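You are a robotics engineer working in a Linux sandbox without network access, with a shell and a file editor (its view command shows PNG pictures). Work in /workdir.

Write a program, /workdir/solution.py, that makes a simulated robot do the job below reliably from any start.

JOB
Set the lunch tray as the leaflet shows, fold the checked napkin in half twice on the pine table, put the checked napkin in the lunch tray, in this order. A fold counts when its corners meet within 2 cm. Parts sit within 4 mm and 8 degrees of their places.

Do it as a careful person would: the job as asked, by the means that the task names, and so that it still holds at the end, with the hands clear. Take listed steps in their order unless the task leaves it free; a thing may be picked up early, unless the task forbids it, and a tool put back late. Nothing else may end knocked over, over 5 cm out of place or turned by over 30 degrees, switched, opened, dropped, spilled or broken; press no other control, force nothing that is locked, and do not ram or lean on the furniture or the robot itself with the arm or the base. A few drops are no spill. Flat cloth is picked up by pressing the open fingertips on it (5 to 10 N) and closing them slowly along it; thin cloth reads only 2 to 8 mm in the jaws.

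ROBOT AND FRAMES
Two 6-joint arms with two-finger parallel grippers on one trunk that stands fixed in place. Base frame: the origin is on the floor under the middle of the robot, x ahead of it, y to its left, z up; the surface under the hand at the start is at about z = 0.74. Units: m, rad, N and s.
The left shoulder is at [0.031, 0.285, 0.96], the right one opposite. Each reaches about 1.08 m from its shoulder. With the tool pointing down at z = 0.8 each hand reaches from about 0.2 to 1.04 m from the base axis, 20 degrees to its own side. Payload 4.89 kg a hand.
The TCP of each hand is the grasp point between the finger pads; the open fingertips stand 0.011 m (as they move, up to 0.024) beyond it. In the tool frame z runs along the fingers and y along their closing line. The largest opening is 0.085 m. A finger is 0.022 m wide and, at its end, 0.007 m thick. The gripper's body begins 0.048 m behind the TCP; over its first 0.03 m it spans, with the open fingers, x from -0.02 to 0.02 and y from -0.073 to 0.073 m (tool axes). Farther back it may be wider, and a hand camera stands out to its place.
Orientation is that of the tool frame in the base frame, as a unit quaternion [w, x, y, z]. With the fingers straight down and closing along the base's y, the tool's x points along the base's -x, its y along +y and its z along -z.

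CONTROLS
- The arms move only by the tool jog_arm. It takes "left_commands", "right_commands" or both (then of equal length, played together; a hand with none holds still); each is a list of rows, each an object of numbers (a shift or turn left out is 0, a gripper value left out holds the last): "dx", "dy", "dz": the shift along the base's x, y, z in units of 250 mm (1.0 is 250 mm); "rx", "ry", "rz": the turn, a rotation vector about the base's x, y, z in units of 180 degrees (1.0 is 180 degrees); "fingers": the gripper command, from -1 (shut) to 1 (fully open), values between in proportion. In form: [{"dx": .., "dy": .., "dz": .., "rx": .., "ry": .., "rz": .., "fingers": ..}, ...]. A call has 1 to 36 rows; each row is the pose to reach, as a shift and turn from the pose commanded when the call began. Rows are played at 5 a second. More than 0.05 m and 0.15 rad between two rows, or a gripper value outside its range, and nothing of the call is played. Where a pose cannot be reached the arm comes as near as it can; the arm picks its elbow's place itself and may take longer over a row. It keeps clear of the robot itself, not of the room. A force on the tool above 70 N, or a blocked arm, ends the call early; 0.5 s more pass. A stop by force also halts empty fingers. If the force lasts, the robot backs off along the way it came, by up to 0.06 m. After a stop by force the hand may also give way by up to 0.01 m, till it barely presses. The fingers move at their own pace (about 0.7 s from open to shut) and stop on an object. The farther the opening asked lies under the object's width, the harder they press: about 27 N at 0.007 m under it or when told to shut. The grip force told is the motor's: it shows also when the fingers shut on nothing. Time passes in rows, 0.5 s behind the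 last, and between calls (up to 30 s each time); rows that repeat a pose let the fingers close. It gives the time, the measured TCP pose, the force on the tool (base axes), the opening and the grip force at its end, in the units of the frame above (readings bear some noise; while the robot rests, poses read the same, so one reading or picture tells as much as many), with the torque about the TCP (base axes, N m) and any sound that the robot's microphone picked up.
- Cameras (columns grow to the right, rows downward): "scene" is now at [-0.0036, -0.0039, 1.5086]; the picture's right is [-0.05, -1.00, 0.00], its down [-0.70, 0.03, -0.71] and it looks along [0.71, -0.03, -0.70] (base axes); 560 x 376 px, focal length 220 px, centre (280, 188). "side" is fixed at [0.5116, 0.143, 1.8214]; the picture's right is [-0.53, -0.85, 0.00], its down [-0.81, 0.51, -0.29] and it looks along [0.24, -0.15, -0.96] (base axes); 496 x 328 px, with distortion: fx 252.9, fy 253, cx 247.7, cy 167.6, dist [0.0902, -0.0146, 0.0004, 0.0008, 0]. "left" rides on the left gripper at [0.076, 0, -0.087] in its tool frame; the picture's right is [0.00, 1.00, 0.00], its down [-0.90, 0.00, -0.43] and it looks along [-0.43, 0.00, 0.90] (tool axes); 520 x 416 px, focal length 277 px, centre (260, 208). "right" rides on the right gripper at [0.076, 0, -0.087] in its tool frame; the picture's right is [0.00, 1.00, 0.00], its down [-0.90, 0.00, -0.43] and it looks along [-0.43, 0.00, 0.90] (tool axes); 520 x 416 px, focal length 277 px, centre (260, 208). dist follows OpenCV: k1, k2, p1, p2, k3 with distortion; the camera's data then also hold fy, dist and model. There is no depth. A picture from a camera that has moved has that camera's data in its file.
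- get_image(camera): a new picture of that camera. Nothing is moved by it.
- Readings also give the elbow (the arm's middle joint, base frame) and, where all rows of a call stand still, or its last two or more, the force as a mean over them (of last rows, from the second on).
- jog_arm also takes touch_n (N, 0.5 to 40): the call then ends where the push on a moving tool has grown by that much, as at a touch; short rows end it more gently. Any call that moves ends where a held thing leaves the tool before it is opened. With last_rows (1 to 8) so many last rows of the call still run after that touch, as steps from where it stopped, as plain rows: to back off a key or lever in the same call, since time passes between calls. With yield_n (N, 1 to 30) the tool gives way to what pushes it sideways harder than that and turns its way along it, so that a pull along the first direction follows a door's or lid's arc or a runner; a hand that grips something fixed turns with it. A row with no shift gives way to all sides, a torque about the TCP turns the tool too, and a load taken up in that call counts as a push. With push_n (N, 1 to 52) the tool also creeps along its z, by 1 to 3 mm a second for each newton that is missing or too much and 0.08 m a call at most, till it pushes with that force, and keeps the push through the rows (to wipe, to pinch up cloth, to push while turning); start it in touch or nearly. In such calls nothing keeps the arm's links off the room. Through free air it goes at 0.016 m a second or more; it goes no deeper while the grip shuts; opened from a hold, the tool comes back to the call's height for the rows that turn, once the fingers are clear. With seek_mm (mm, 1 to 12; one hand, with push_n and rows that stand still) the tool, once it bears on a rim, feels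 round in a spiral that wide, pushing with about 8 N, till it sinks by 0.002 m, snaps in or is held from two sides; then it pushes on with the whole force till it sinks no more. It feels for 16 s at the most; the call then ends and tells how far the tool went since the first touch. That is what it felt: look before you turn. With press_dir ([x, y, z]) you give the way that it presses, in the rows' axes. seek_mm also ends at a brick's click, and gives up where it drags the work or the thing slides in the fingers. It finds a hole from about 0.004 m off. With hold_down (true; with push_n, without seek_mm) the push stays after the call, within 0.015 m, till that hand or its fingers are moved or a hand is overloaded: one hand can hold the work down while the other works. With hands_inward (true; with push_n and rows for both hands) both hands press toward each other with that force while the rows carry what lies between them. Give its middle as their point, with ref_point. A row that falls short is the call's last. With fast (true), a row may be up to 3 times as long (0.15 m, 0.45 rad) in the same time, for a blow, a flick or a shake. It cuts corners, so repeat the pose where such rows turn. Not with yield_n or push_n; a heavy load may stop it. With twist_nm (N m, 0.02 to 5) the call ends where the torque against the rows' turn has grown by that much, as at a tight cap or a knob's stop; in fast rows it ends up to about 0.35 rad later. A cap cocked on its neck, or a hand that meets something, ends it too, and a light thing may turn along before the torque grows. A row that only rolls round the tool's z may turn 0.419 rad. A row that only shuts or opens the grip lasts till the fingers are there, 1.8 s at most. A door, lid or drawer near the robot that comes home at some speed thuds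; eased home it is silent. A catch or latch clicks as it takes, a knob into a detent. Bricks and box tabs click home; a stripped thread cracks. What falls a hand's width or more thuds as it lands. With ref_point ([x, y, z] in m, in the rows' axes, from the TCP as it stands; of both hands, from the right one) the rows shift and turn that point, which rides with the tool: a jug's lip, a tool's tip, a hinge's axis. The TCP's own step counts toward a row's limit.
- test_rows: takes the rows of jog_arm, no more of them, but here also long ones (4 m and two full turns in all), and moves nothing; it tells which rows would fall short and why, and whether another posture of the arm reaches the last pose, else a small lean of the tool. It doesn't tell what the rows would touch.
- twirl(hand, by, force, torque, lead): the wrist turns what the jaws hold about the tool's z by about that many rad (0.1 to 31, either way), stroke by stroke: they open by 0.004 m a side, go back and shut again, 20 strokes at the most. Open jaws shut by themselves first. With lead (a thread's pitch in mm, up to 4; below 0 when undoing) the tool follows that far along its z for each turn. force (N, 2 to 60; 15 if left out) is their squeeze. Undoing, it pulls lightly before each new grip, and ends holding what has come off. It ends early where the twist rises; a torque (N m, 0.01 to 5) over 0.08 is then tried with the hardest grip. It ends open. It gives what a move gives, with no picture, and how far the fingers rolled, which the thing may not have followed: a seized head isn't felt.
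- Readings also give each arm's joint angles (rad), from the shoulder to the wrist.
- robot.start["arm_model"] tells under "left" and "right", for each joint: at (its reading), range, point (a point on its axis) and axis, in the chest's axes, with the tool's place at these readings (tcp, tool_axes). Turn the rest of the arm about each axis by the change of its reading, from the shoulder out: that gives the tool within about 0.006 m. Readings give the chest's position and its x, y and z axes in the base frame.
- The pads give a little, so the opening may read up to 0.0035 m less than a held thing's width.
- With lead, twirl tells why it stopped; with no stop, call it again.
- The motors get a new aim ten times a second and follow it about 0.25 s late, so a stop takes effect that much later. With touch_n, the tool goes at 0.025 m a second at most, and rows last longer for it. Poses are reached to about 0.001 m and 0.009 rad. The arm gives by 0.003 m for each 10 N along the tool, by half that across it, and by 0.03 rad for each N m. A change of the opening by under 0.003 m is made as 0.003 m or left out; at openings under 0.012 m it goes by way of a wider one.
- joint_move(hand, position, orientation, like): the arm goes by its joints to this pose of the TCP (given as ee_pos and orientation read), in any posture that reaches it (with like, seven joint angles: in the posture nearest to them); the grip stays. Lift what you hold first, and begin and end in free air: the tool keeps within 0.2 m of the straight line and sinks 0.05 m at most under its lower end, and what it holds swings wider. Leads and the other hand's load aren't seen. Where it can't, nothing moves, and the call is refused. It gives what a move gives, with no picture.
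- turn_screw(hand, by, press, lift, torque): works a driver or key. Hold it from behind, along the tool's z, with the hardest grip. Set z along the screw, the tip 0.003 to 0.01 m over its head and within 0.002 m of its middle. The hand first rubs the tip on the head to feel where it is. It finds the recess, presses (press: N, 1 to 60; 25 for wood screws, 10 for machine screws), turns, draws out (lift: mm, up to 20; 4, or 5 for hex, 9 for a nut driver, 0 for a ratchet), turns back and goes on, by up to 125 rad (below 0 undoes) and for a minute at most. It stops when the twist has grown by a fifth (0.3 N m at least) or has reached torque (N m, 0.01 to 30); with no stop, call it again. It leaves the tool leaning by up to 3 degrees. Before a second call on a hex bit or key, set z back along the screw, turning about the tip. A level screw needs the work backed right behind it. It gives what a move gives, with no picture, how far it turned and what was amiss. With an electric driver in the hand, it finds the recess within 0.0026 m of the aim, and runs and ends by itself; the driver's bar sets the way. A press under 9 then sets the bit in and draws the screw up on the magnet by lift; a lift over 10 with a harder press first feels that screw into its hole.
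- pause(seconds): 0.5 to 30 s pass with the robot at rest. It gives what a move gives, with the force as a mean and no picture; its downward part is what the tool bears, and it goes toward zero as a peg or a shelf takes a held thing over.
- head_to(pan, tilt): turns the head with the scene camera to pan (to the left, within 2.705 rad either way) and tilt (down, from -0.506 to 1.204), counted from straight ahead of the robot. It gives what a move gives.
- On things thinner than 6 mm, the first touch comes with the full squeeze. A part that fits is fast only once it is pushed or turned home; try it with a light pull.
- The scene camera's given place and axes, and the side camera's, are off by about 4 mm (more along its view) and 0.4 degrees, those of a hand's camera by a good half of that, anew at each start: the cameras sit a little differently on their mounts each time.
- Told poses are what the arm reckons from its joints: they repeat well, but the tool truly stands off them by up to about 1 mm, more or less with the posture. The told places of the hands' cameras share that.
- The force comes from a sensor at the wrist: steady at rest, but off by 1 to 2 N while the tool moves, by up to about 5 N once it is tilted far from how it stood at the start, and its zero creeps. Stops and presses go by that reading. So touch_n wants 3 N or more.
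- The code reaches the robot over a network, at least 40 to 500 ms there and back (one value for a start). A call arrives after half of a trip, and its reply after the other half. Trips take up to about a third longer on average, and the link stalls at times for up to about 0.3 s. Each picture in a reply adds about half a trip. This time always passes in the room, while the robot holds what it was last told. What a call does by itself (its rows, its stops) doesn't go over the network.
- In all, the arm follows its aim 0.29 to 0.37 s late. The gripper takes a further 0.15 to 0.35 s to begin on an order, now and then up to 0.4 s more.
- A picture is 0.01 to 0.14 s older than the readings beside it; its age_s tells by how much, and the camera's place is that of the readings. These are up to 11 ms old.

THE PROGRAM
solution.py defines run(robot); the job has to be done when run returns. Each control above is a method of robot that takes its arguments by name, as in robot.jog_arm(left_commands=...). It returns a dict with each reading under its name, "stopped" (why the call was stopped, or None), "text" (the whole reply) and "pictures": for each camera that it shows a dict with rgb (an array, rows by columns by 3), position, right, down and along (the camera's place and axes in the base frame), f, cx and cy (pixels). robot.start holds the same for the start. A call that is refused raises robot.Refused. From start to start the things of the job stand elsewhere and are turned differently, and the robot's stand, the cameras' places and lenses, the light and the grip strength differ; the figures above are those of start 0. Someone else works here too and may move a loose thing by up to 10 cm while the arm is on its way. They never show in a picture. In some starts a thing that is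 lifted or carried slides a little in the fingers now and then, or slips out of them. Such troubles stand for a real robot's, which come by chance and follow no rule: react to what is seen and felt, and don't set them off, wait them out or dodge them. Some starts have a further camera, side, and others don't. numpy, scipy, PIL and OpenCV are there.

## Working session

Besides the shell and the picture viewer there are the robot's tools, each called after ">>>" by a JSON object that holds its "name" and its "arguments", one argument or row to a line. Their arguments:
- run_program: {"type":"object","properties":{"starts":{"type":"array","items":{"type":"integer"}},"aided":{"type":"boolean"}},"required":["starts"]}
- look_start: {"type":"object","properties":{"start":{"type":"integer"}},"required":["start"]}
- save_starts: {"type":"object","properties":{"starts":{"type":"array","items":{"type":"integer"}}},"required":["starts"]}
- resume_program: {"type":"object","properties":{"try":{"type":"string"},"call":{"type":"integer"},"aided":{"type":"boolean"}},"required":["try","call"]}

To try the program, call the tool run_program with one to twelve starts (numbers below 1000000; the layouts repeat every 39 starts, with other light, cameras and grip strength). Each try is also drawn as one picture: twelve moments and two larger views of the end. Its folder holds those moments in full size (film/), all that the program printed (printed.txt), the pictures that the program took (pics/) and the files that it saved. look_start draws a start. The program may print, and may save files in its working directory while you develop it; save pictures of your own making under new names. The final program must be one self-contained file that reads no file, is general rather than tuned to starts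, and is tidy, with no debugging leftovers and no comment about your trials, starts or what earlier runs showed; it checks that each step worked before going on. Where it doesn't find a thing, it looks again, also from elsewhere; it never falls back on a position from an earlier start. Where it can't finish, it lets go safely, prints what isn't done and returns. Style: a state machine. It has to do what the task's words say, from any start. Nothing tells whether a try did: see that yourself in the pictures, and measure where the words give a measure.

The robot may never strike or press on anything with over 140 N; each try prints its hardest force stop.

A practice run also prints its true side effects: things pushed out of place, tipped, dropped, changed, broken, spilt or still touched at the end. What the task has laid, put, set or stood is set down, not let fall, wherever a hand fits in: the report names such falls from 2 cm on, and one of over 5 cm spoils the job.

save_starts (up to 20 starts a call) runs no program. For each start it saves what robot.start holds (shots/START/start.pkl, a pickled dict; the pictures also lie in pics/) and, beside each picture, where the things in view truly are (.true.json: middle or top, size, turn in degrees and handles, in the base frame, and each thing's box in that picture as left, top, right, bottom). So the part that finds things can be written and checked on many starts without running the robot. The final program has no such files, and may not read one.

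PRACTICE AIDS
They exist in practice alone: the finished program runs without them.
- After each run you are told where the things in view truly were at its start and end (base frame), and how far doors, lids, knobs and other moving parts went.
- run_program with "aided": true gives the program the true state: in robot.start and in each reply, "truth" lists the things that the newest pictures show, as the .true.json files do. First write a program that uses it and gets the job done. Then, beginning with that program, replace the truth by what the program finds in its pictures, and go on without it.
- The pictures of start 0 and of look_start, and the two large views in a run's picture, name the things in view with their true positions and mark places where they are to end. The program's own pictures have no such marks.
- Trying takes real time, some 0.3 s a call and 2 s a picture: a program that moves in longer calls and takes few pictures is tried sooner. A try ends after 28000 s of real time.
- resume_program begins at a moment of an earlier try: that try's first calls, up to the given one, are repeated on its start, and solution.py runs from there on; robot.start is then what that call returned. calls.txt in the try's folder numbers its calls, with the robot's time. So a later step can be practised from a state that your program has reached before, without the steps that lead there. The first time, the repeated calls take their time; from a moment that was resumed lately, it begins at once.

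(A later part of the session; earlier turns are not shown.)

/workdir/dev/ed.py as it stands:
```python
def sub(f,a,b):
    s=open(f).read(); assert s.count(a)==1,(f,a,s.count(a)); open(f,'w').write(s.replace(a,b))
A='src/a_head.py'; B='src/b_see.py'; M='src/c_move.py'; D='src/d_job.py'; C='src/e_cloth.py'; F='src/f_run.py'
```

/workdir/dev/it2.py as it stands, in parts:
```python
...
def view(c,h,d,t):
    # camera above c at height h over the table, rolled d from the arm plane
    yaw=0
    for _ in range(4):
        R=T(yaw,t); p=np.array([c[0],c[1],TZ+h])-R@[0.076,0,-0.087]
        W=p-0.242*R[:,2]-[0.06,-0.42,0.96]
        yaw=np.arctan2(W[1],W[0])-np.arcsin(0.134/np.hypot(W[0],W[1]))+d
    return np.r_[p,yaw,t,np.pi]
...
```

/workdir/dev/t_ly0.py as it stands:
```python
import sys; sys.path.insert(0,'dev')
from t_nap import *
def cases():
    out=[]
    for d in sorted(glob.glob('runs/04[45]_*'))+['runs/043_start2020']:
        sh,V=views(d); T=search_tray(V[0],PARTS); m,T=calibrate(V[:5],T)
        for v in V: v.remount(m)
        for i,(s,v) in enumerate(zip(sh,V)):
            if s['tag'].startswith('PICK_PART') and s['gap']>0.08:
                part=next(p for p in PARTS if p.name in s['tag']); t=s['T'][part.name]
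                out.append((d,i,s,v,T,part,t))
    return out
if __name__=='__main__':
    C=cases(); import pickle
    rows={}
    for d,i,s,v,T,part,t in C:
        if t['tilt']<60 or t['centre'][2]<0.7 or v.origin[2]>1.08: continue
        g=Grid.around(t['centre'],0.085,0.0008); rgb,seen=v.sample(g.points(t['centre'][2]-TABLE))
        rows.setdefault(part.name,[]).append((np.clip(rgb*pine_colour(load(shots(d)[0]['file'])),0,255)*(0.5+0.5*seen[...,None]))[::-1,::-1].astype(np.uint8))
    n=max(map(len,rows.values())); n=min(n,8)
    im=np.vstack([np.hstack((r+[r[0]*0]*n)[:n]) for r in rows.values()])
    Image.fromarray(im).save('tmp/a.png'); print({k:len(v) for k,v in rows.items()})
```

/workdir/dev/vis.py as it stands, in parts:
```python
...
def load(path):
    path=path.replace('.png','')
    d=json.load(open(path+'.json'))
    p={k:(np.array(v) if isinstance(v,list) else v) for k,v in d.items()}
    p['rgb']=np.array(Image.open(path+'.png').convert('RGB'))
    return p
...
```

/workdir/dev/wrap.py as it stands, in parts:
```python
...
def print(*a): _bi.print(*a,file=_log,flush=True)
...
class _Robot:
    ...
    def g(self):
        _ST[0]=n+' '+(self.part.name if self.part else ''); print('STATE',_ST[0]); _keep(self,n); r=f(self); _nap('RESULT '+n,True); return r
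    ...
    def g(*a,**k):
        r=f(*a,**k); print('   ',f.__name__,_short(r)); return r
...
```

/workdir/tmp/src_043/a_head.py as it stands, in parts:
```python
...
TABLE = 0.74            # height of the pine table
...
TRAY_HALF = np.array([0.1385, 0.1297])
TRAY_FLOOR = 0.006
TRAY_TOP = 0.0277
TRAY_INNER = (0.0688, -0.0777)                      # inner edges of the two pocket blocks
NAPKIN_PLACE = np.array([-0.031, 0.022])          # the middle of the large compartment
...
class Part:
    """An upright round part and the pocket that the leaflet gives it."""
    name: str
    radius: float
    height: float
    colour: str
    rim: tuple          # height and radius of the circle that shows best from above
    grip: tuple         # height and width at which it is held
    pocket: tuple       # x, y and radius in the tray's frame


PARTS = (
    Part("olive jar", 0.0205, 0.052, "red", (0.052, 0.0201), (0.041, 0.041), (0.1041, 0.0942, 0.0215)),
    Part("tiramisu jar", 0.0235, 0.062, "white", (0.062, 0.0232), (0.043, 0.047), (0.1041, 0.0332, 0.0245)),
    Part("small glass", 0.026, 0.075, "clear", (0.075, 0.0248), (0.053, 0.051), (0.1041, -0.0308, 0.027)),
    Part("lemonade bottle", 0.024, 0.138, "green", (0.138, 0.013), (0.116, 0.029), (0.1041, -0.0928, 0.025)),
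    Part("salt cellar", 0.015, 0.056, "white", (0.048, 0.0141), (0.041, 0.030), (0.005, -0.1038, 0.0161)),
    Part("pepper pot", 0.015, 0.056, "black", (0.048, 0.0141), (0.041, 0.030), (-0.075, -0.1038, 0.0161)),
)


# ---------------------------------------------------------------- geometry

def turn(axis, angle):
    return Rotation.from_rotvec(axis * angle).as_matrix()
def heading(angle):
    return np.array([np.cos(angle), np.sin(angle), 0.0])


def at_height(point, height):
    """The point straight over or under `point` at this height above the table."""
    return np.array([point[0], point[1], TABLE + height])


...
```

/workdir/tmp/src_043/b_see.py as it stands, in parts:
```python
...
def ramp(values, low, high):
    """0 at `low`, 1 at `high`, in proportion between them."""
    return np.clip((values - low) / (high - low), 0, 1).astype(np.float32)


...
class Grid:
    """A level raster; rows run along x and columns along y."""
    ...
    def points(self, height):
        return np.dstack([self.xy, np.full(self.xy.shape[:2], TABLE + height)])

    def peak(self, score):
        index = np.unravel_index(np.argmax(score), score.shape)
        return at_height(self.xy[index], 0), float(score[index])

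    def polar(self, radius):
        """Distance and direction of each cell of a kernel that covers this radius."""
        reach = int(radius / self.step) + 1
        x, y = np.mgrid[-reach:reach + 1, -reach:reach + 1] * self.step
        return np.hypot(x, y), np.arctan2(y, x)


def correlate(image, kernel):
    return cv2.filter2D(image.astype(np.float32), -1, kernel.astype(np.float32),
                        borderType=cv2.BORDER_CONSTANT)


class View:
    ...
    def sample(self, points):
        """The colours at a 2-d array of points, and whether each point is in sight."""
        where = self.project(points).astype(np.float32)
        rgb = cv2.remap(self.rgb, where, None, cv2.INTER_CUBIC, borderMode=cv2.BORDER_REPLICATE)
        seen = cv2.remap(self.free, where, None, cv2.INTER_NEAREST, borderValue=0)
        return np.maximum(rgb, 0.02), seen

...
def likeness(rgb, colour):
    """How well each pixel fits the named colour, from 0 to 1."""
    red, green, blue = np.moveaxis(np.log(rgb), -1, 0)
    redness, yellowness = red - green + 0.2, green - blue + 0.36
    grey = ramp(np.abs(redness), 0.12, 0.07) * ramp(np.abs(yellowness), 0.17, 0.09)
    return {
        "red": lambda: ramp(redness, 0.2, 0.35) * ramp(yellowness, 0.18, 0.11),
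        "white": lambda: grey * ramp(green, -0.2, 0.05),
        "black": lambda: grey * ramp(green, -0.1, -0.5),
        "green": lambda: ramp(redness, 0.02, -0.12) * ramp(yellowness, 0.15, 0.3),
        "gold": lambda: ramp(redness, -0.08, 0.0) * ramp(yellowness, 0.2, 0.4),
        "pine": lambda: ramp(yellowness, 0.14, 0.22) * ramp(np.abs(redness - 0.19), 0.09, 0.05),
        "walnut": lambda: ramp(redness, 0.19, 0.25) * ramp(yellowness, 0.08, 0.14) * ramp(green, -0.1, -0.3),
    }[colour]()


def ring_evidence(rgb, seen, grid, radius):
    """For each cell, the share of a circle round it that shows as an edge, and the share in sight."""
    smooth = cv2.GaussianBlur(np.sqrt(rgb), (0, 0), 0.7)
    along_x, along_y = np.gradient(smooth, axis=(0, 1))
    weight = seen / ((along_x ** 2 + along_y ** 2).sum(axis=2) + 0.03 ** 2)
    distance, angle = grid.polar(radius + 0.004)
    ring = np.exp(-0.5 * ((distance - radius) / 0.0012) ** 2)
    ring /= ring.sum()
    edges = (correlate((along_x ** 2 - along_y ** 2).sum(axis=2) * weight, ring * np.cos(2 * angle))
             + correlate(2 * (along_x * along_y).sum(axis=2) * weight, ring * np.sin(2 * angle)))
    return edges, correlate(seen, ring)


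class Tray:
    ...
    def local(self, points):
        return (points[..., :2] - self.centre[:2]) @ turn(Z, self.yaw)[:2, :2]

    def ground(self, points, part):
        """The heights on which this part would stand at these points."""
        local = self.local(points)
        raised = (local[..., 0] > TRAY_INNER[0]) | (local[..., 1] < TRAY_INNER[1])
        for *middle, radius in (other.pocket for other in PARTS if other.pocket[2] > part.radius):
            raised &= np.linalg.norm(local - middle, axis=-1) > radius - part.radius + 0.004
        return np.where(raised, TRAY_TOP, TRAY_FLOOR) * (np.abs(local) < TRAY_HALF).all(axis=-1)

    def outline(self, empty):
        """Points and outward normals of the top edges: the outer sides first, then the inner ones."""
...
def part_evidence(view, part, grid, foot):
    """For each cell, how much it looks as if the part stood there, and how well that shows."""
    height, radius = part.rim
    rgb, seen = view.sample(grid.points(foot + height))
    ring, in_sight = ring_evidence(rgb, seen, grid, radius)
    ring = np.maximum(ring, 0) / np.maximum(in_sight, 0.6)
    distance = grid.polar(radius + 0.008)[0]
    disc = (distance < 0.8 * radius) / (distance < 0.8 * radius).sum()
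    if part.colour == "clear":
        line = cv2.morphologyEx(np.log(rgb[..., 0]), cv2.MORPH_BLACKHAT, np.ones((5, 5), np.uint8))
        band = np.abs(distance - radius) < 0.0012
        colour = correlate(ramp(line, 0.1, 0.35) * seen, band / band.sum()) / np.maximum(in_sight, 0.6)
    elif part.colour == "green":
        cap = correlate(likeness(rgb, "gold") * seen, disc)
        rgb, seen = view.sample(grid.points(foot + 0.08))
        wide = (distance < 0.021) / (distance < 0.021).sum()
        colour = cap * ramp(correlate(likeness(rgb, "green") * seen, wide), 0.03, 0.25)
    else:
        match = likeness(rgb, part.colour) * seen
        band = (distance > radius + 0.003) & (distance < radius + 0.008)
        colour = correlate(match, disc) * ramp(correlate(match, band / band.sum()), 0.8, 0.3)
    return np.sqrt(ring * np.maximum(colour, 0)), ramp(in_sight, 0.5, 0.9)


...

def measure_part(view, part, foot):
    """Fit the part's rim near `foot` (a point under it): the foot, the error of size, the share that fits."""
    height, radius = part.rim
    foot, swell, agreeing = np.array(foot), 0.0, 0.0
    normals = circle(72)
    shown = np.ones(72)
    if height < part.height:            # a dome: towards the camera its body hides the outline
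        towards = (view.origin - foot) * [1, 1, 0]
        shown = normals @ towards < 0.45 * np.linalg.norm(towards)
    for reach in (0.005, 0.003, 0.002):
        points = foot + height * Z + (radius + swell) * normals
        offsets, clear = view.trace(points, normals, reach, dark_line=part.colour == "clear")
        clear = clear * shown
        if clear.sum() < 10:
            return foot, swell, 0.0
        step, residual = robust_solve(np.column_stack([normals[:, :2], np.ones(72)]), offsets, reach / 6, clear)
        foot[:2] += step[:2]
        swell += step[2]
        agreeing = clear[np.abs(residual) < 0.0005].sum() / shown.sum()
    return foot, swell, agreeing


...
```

View /workdir/tmp/a.png

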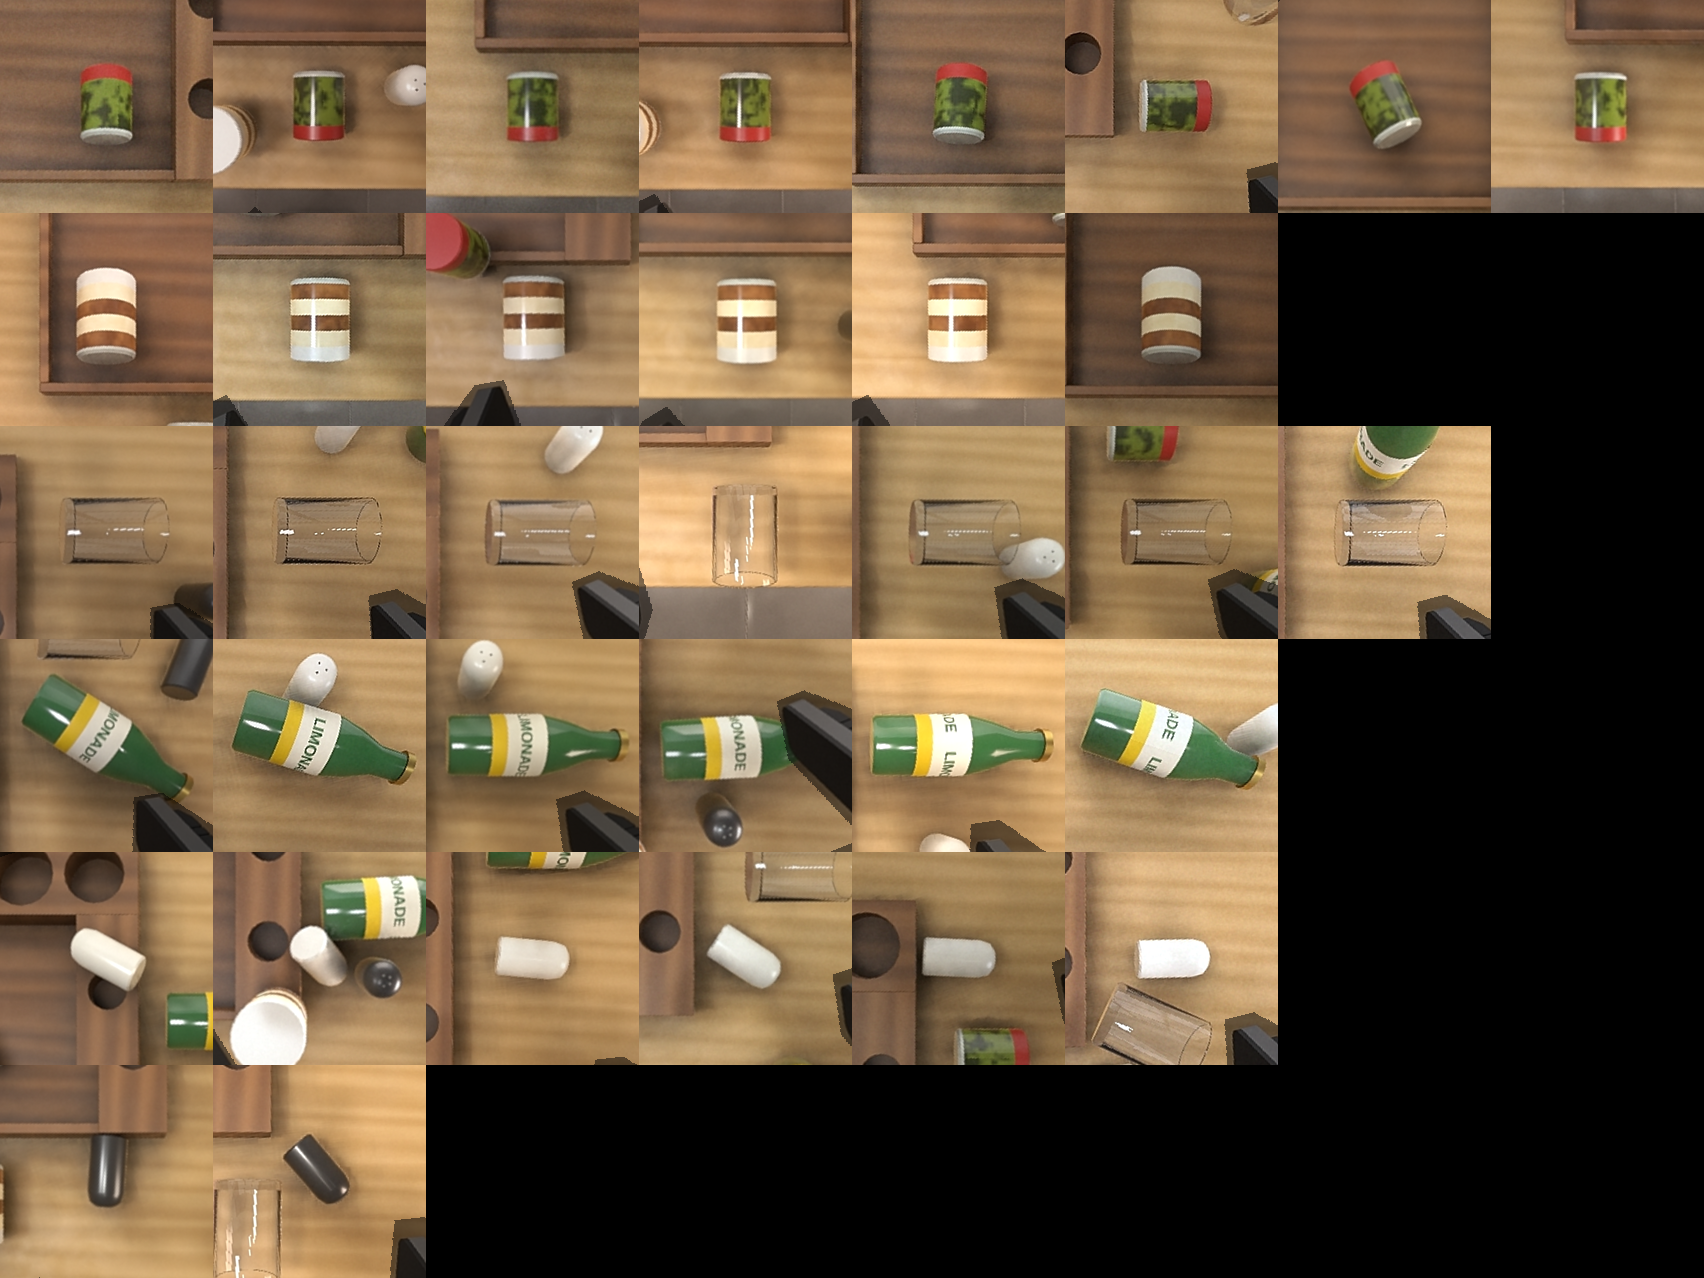

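```bash
cd /workdir && cat dev/kin.py; ls shots | head -3; python3 - <<'E'
import pickle,glob
s=pickle.load(open(sorted(glob.glob('shots/*/start.pkl'))[0],'rb'))
for j in s['arm_model']['right']['joints'] if 'joints' in s['arm_model']['right'] else [s['arm_model']['right']]: print(j)
E
grep -h SHORT runs/043_*/log.txt | cut -c1-600
```

```text
import numpy as np
def ik(hand,p,R):
    """returns dict with slack (m of unused reach), j1, j5, j6"""
    s=1 if hand=='left' else -1
    base=np.array([0.06,0.42*s,0.96]); z=R[:,2]
    W=p-0.242*z-base
    d=np.hypot(W[0],W[1]); az=np.arctan2(W[1],W[0])+s*np.arcsin(0.134/d)
    u=np.array([np.cos(az),np.sin(az),0]); n=np.array([-u[1],u[0],0])
    a5=np.cross(z,n); a5/=np.linalg.norm(a5)
    J=W-0.1*a5
    r=np.hypot(J@u,J[2])
    # roll of the tool about its z, zero when -x_tool lies along a5
    roll=np.arctan2(np.cross(a5,-R[:,0])@z,a5@-R[:,0])
    el=np.arccos(np.clip((r*r-0.425**2-0.392**2)/(2*0.425*0.392),-1,1))
    return dict(slack=0.8169-r,j1=-s*az,j6=-roll,el=el,r=r,j5=np.arccos(z@n),J=J+base,W=W+base,u=u,n=n,a5=a5)
if __name__=='__main__':
    from scipy.spatial.transform import Rotation as Rot
    DOWN=np.diag([-1.,1,-1]); Rz=lambda a:Rot.from_rotvec([0,0,a]).as_matrix(); Ry=lambda a:Rot.from_rotvec([0,a,0]).as_matrix()
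    tool=lambda y,t=0:Rz(y)@Ry(-t)@DOWN
    for ang,tl,w in((0,0,.05),(0,.1,.038),(-1.57,.15,.062)):
        c=np.array([.68,.12,.95]); ey=Rz(ang)@[0,1,0]
        for h,s in(('left',1),('right',-1)):
            k=ik(h,c+s*w*ey,tool(ang-s*np.pi/2,tl)); print(h,{a:round(float(b),3) for a,b in k.items() if np.ndim(b)==0})
0
1
10
{'at': [-0.12322, 0.23527, 0.0, 1.56399, 1.80048, 1.57359, -0.12392], 'range': [[-2.96706, 2.96706], [-1.65806, 1.95477], [0.0, 0.0], [0.03491, 2.86234], [-1.15192, 4.76475], [-2.96706, 2.96706], [-3.05433, 3.05433]], 'point': [[0.06, -0.42, 0.0], [0.077, -0.283, 0.0], [0.077, -0.283, 0.0], [0.1592, -0.4252, 0.4133], [0.5381, -0.4721, 0.3245], [0.5537, -0.3461, 0.3245], [0.653, -0.3587, 0.2246]], 'axis': [[0.0, 0.0, 1.0], [0.1229, 0.9924, 0.0], [0.0, 0.0, 0.0], [0.1229, 0.9924, 0.0], [-0.1229, -0.9924, 0.0], [-0.9924, 0.1229, -0.0012], [0.0009, -0.0029, -1.0]], 'slides': [False, False, False, False, False, False, False], 'tcp': [0.6532, -0.3591, 0.0826], 'tool_axes': [[-1.0, -0.0008, -0.0009], [-0.0008, 1.0, -0.0029], [0.0009, -0.0029, -1.0]]}
   SHORT ('left', array([-0.0013,  0.0001, -0.0112, -0.0026, -0.001 ,  0.0037])) ('right', array([-0.0005, -0.0007,  0.    ,  0.0002,  0.002 ,  0.0013])) ['left hand out of reach, approached as far as the arm can: row 3 (row 3: joint 3 at its end (1 is at the shoulder); short by 0.011 m and 0.0 rad)']
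   SHORT ('left', array([-0.0009,  0.0006, -0.011 , -0.0021, -0.0033,  0.0048])) ('right', array([-0.0001, -0.0006,  0.0001, -0.0055,  0.0047,  0.0013])) ['left hand out of reach, approached as far as the arm can: row 3 (row 3: joint 3 at its end (1 is at the shoulder); short by 0.011 m and 0.0 rad)']
```

```bash
cd /workdir && cat > dev/t_ly1.py <<'E'
import sys; sys.path.insert(0,'dev')
from t_ly0 import *
np.set_printoptions(precision=2,suppress=True,linewidth=220)
C=cases(); prof={}
ims={}
for d,i,s,v,T,part,t in C:
    if abs(t['tilt']-90)>5 or t['centre'][2]<0.7 or v.origin[2]>1.08: continue
    c=np.array(t['centre']); best=None
    a=np.radians(t['yaw'])+np.pi/2
    # head: away from where it was dropped
    u=heading(a); 
    loc=T.local(c); out=(np.abs(loc)-TRAY_HALF).max()
    if (u@(c-T.centre)>0)!=(out>0): u=-u
    w=np.cross(Z,u)
    L=np.arange(-0.006,part.height+0.007,0.004)-part.height/2
    P=c+L[:,None,None]*u+np.array([-0.55,-0.4,0.4,0.55])[None,:,None]*part.radius*w+0.87*part.radius*Z
    rgb,seen=v.sample(P); r,g,b=np.moveaxis(np.log(np.median(rgb,axis=1)),-1,0)
    prof.setdefault(part.name,[]).append(np.array([r-g+0.2,g-b+0.36,g]))
    a_,b_=np.mgrid[-0.02:part.height+0.02:0.0004,-0.04:0.04:0.0004]
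    rgb,seen=v.sample(c+(a_[...,None]-part.height/2)*u+b_[...,None]*w)
    ims.setdefault(part.name,[]).append(np.clip(rgb*[190,150,95],0,255).astype(np.uint8)[::-1])
for k,p in prof.items():
    p=np.array(p); print(k,len(p)); print(' at',(np.arange(p.shape[2])*4-6))
    for n,j in (('red',0),('yel',1),('lum',2)): print('',n,np.median(p[:,j],axis=0))
Image.fromarray(np.vstack([np.hstack((ims[k]+[ims[k][0]*0]*7)[:7]) for k in ('small glass','salt cellar','pepper pot')])).save('tmp/a.png')
E
python3 dev/t_ly1.py
```

```text
olive jar 12
 at [-6 -2  2  6 10 14 18 22 26 30 34 38 42 46 50 54 58]
 red [ 0.2   0.18  0.   -0.05 -0.06 -0.07 -0.08 -0.08 -0.08 -0.08 -0.09 -0.08  0.74  1.02  0.96  0.28  0.24]
 yel [0.27 0.24 0.04 0.46 0.57 0.64 0.65 0.7  0.7  0.75 0.76 0.78 0.25 0.11 0.13 0.28 0.32]
 lum [-0.39 -0.42  0.2  -0.66 -0.59 -0.51 -0.46 -0.35 -0.37 -0.35 -0.28 -0.25 -0.73 -0.93 -0.9  -0.39 -0.36]
tiramisu jar 6
 at [-6 -2  2  6 10 14 18 22 26 30 34 38 42 46 50 54 58 62 66]
 red [0.17 0.15 0.   0.41 0.41 0.38 0.05 0.05 0.05 0.42 0.42 0.33 0.05 0.05 0.04 0.01 0.01 0.11 0.19]
 yel [0.22 0.2  0.02 0.45 0.46 0.45 0.14 0.14 0.13 0.42 0.44 0.39 0.14 0.15 0.1  0.02 0.01 0.14 0.28]
 lum [-0.49 -0.45  0.25 -0.47 -0.46 -0.44  0.4   0.39  0.42 -0.57 -0.58 -0.47  0.37  0.37  0.36  0.4   0.39 -0.01 -0.14]
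small glass 7
 at [-6 -2  2  6 10 14 18 22 26 30 34 38 42 46 50 54 58 62 66 70 74 78]
 red [0.19 0.22 0.19 0.19 0.15 0.14 0.15 0.15 0.15 0.16 0.16 0.15 0.16 0.15 0.15 0.15 0.17 0.18 0.18 0.18 0.18 0.2 ]
 yel [0.34 0.33 0.27 0.26 0.19 0.22 0.21 0.21 0.22 0.22 0.22 0.23 0.22 0.23 0.23 0.23 0.24 0.28 0.31 0.29 0.28 0.36]
 lum [-0.04 -0.28 -0.13 -0.17 -0.14 -0.08 -0.09 -0.09 -0.08 -0.07 -0.06 -0.07 -0.06 -0.05 -0.05 -0.05 -0.03 -0.11 -0.03 -0.03 -0.03 -0.05]
lemonade bottle 6
 at [ -6  -2   2   6  10  14  18  22  26  30  34  38  42  46  50  54  58  62  66  70  74  78  82  86  90  94  98 102 106 110 114 118 122 126 130 134 138 142]
 red [ 0.19  0.2  -0.1  -0.33 -0.34 -0.34 -0.35 -0.34 -0.33 -0.29  0.09  0.16  0.17  0.03  0.01  0.01 -0.05 -0.02  0.01  0.01 -0.09 -0.36 -0.37 -0.34 -0.29 -0.18 -0.14 -0.02  0.02  0.06  0.07  0.06  0.06  0.12  0.18  0.21
  0.2   0.21]
 yel [0.31 0.33 0.39 0.34 0.33 0.32 0.32 0.31 0.3  0.29 0.75 1.25 1.23 0.09 0.06 0.07 0.11 0.09 0.06 0.06 0.19 0.37 0.38 0.45 0.4  0.43 0.42 0.34 0.41 0.42 0.41 0.4  0.41 0.44 0.39 0.38 0.37 0.37]
 lum [-0.21 -0.2  -0.28 -0.27 -0.26 -0.23 -0.24 -0.29 -0.3  -0.29  0.2   0.23  0.22  0.38  0.38  0.28  0.17  0.17  0.35  0.36 -0.09 -0.37 -0.38 -0.39 -0.34 -0.35 -0.41 -0.31 -0.39 -0.37 -0.37 -0.38 -0.4  -0.33 -0.2  -0.18
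 -0.15 -0.14]
salt cellar 5
 at [-6 -2  2  6 10 14 18 22 26 30 34 38 42 46 50 54 58 62]
 red [ 0.2   0.16  0.02  0.   -0.   -0.    0.    0.    0.    0.01  0.01  0.01  0.    0.01  0.01  0.14  0.22  0.2 ]
 yel [0.31 0.26 0.01 0.01 0.01 0.02 0.02 0.02 0.02 0.01 0.01 0.02 0.02 0.01 0.02 0.2  0.36 0.34]
 lum [-0.45 -0.2   0.35  0.42  0.42  0.42  0.42  0.41  0.4   0.39  0.38  0.37  0.36  0.35  0.36 -0.11 -0.29 -0.19]
pepper pot 2
 at [-6 -2  2  6 10 14 18 22 26 30 34 38 42 46 50 54 58 62]
 red [0.24 0.22 0.13 0.03 0.04 0.08 0.08 0.07 0.06 0.07 0.06 0.06 0.07 0.07 0.1  0.2  0.21 0.2 ]
 yel [0.28 0.26 0.1  0.05 0.06 0.06 0.03 0.03 0.04 0.02 0.02 0.04 0.04 0.05 0.09 0.26 0.32 0.32]
 lum [-0.23 -0.27 -1.01 -0.79 -0.84 -0.9  -0.95 -0.95 -0.93 -0.91 -0.88 -0.79 -0.64 -0.66 -0.91 -0.77 -0.28 -0.2 ]
```

View /workdir/tmp/a.png

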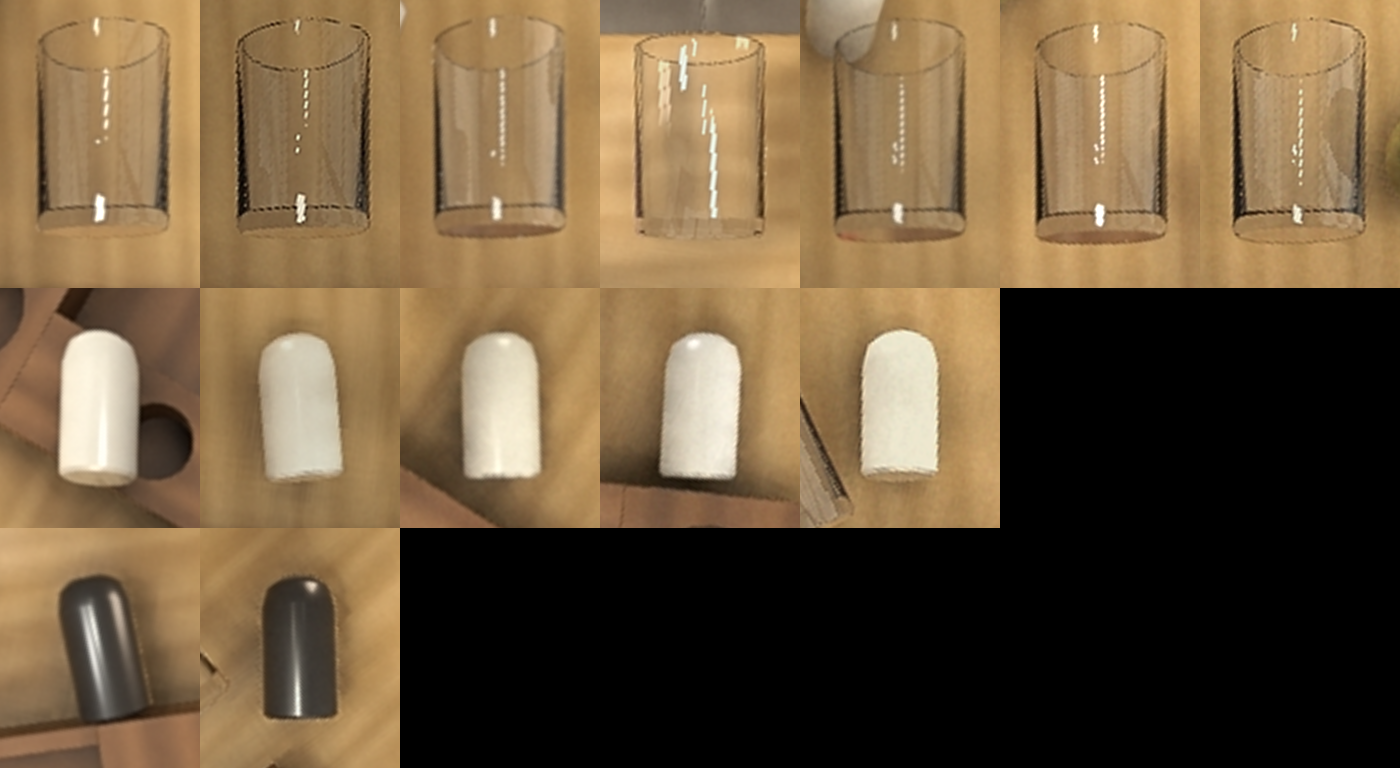

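```bash
cd /workdir && python3 - <<'E'
import sys; sys.path.insert(0,'dev')
from ed import *
sub(A,'''TRAY_TOP = 0.0277
''','''TRAY_WALL = 0.024
TRAY_TOP = 0.0277
''')
sub(A,'''    """An upright round part and the pocket that the leaflet gives it."""
    name: str
    radius: float
    height: float
    colour: str
    rim: tuple          # height and radius of the circle that shows best from above
    grip: tuple         # height and width at which it is held
    pocket: tuple       # x, y and radius in the tray's frame
''','''    """A round part and the pocket that the leaflet gives it."""
    name: str
    radius: float
    height: float
    colour: str
    rim: tuple          # height and radius of the circle that shows best from above
    grip: tuple         # height and width at which it is held
    pocket: tuple       # x, y and radius in the tray's frame
    bands: tuple        # its side, from the foot up: each band's upper end, the radius there and its colour
''')
s=open(A).read()
a=s.index('PARTS = ('); b=s.index('\n)\n',a)
s=s[:a]+'''PARTS = (
    Part("olive jar", 0.0205, 0.052, "red", (0.052, 0.0201), (0.041, 0.041), (0.1041, 0.0942, 0.0215),
         ((0.005, 0.0205, None), (0.04, 0.0205, "green"), (0.052, 0.0205, "red"))),
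    Part("tiramisu jar", 0.0235, 0.062, "white", (0.062, 0.0232), (0.043, 0.047), (0.1041, 0.0332, 0.0245),
         ((0.015, 0.0235, "walnut"), (0.027, 0.0235, "pale"), (0.039, 0.0235, "walnut"), (0.062, 0.0235, "pale"))),
    Part("small glass", 0.026, 0.075, "clear", (0.075, 0.0248), (0.053, 0.051), (0.1041, -0.0308, 0.027),
         ((0.008, 0.0255, None), (0.045, 0.0255, "clear"), (0.075, 0.0255, None))),
    Part("lemonade bottle", 0.024, 0.138, "green", (0.138, 0.013), (0.116, 0.029), (0.1041, -0.0928, 0.025),
         ((0.034, 0.024, "green"), (0.078, 0.024, "pale"), (0.112, 0.013, "green"), (0.138, 0.012, None))),
    Part("salt cellar", 0.015, 0.056, "white", (0.048, 0.0141), (0.041, 0.030), (0.005, -0.1038, 0.0161),
         ((0.025, 0.015, "white"), (0.048, 0.0141, "white"), (0.056, 0.006, None))),
    Part("pepper pot", 0.015, 0.056, "black", (0.048, 0.0141), (0.041, 0.030), (-0.075, -0.1038, 0.0161),
         ((0.025, 0.015, "black"), (0.048, 0.0141, "black"), (0.056, 0.006, None))),'''+s[b:]
open(A,'w').write(s)
sub(B,'''        "black": lambda''','''        "pale": lambda: ramp(green, 0.0, 0.2),
        "black": lambda''')
sub(B,'''def ring_evidence(rgb, seen, grid, radius):
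    """For each cell, the share of a circle round it that shows as an edge, and the share in sight."""
    smooth = cv2.GaussianBlur(np.sqrt(rgb), (0, 0), 0.7)
    along_x, along_y = np.gradient(smooth, axis=(0, 1))
    weight = seen / ((along_x ** 2 + along_y ** 2).sum(axis=2) + 0.03 ** 2)
    distance, angle = grid.polar(radius + 0.004)
    ring = np.exp(-0.5 * ((distance - radius) / 0.0012) ** 2)
    ring /= ring.sum()
    edges = (correlate((along_x ** 2 - along_y ** 2).sum(axis=2) * weight, ring * np.cos(2 * angle))
             + correlate(2 * (along_x * along_y).sum(axis=2) * weight, ring * np.sin(2 * angle)))
    return edges, correlate(seen, ring)
''','''def slopes(image):
    """The image's gradient as complex numbers; squared, they do not tell which side is the brighter."""
    along_x, along_y = np.gradient(cv2.GaussianBlur(image, (0, 0), 0.7), axis=(0, 1))
    return along_x + 1j * along_y


def edge_field(rgb, seen):
    """For each cell, how clear an edge is there (0 to 1), at twice the angle of its normal."""
    squares = slopes(np.sqrt(rgb)) ** 2
    return squares.sum(axis=2) * seen / (np.abs(squares).sum(axis=2) + 0.03 ** 2)


def outline_evidence(edges, outline):
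    """For each cell, the share of an outline round it, given as an edge field, that shows."""
    shown = correlate(edges.real, outline.real) + correlate(edges.imag, outline.imag)
    return np.maximum(shown, 0) / np.abs(outline).sum()


def dark_lines(rgb):
    return ramp(cv2.morphologyEx(np.log(rgb[..., 0]), cv2.MORPH_BLACKHAT, np.ones((5, 5), np.uint8)), 0.1, 0.35)


def share(image, patch):
    """For each cell, the mean of the image over this patch round it."""
    return np.maximum(correlate(image, patch / patch.sum()), 0)
''')
sub(B,'''    ring, in_sight = ring_evidence(rgb, seen, grid, radius)
    ring = np.maximum(ring, 0) / np.maximum(in_sight, 0.6)
    distance = grid.polar(radius + 0.008)[0]
    disc = (distance < 0.8 * radius) / (distance < 0.8 * radius).sum()
    if part.colour == "clear":
        line = cv2.morphologyEx(np.log(rgb[..., 0]), cv2.MORPH_BLACKHAT, np.ones((5, 5), np.uint8))
        band = np.abs(distance - radius) < 0.0012
        colour = correlate(ramp(line, 0.1, 0.35) * seen, band / band.sum()) / np.maximum(in_sight, 0.6)
    elif part.colour == "green":
        cap = correlate(likeness(rgb, "gold") * seen, disc)
        rgb, seen = view.sample(grid.points(foot + 0.08))
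        wide = (distance < 0.021) / (distance < 0.021).sum()
        colour = cap * ramp(correlate(likeness(rgb, "green") * seen, wide), 0.03, 0.25)
    else:
        match = likeness(rgb, part.colour) * seen
        band = (distance > radius + 0.003) & (distance < radius + 0.008)
        colour = correlate(match, disc) * ramp(correlate(match, band / band.sum()), 0.8, 0.3)
    return np.sqrt(ring * np.maximum(colour, 0)), ramp(in_sight, 0.5, 0.9)
''','''    distance, angle = grid.polar(radius + 0.008)
    ring, disc = np.exp(-0.5 * ((distance - radius) / 0.0012) ** 2), distance < 0.8 * radius
    in_sight = share(seen, ring)
    rim = outline_evidence(edge_field(rgb, seen), ring * np.exp(2j * angle)) / np.maximum(in_sight, 0.6)
    if part.colour == "clear":
        colour = share(dark_lines(rgb) * seen, np.abs(distance - radius) < 0.0012) / np.maximum(in_sight, 0.6)
    elif part.colour == "green":
        cap = share(likeness(rgb, "gold") * seen, disc)
        rgb, seen = view.sample(grid.points(foot + 0.08))
        colour = cap * ramp(share(likeness(rgb, "green") * seen, distance < 0.021), 0.03, 0.25)
    else:
        match = likeness(rgb, part.colour) * seen
        around = (distance > radius + 0.003) & (distance < radius + 0.008)
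        colour = share(match, disc) * ramp(share(match, around), 0.8, 0.3)
    return np.sqrt(rim * colour), ramp(in_sight, 0.5, 0.9)
''')
sub(B,'''        """The heights on which this part would stand at these points."""
        local = self.local(points)
        raised = (local[..., 0] > TRAY_INNER[0]) | (local[..., 1] < TRAY_INNER[1])
        for *middle, radius in (other.pocket for other in PARTS if other.pocket[2] > part.radius):
            raised &= np.linalg.norm(local - middle, axis=-1) > radius - part.radius + 0.004
        return np.where(raised, TRAY_TOP, TRAY_FLOOR) * (np.abs(local) < TRAY_HALF).all(axis=-1)
''','''        """The heights on which this part would rest at these points."""
        local, overlap = self.local(points), part.radius / 2
        outside = (np.abs(local) - TRAY_HALF).max(axis=-1)
        on_block = (local[..., 0] > TRAY_INNER[0] - overlap) | (local[..., 1] < TRAY_INNER[1] + overlap)
        in_pocket = np.any([np.linalg.norm(local - (x, y), axis=-1) < radius - part.radius + 0.004
                            for x, y, radius in (other.pocket for other in PARTS) if radius > part.radius], axis=0)
        return np.select([outside > overlap, in_pocket, on_block, outside > -0.008 - overlap],
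                         [0, TRAY_FLOOR, TRAY_TOP, TRAY_WALL], TRAY_FLOOR)
''')
sub(B,'''def measure_part(view''','''def search_fallen(view, part, grid, tray, allowed=True):
    """The point under the middle of the part where it lies on its side, and the heading of its top; or None."""
    ground = tray.ground(grid.xy, part)
    ends, radii, colours = zip(*part.bands)
    distance, angle = grid.polar(part.height / 2 + 0.016)
    best, found = 0.0, None
    for level in np.unique(ground):
        rgb, seen = view.sample(grid.points(level + part.radius))
        edges, matches = edge_field(rgb, seen), {"clear": dark_lines(rgb) * seen}
        rgb, seen = view.sample(grid.points(level + 1.8 * part.radius))
        matches.update({colour: likeness(rgb, colour) * seen for colour in set(colours) - {"clear", None}})
        for direction in np.radians(np.arange(0, 360, 5)):
            along = part.height / 2 + distance * np.cos(angle - direction)
            inside = np.interp(along, ends, radii) - distance * np.abs(np.sin(angle - direction))
            body = ramp(np.minimum(inside, np.minimum(along, part.height - along)), -grid.step / 2, grid.step / 2)
            strip = (inside > 0) & (inside < 0.004) if part.colour == "clear" else inside > 0.005
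            fits = [share(matches[colour], strip & (along > start) & (along < end))
                    for start, end, colour in zip((0, *ends), ends, colours) if colour]
            score = np.sqrt(outline_evidence(edges, slopes(body) ** 2) * np.prod(fits, axis=0) ** (1 / len(fits)))
            place, top = grid.peak(score * (allowed & (ground == level)))
            if top > best:
                best, found = top, (at_height(place, level), direction)
    return found, best


def measure_part(view''')
E
cat > dev/t_ly2.py <<'E'
import sys,time; sys.path.insert(0,'dev')
from t_ly0 import *
np.set_printoptions(precision=1,suppress=True,linewidth=220)
C=cases(); C.sort(key=lambda c:(PARTS.index(c[5]),c[6]['tilt']>45))
def upscore(v,part,g,T):
    gr=T.ground(g.xy,part); return max((lambda s,w:(s*w/(w+0.2)*(gr==l)).max())(*part_evidence(v,part,g,l)) for l in np.unique(gr))
for d,i,s,v,T,part,t in C:
    if t['centre'][2]<0.7: continue
    c=np.array(t['centre']); g=Grid.around(c,0.1,0.002); t0=time.time()
    (p,a),b=search_fallen(v,part,g,T)
    ang=np.degrees(np.arctan(np.linalg.norm((v.origin-c)[:2])/(v.origin-c)[2]))
    da=(np.degrees(a)-t['yaw']-90+90)%180-90
    out=(np.abs(T.local(c))-TRAY_HALF).max(); away=(heading(a)@(c-T.centre)>0)==(out>0)
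    print(d[5:].replace('start',''),part.name[:6],'tilt',t['tilt'],'h%.1f ang%2.0f'%(v.origin[2]-TABLE,ang),'lying %.2f up %.2f'%(b,upscore(v,part,g,T)),(p+part.radius*Z-c)*1000,'da %.0f'%da,'' if away else 'REV','%.1fs'%(time.time()-t0))
E
python3 dev/t_ly2.py
```

```text
Traceback (most recent call last):
  File "/workdir/dev/t_ly2.py", line 10, in <module>
    (p,a),b=search_fallen(v,part,g,T)
    ^^^^^
TypeError: cannot unpack non-iterable NoneType object
```

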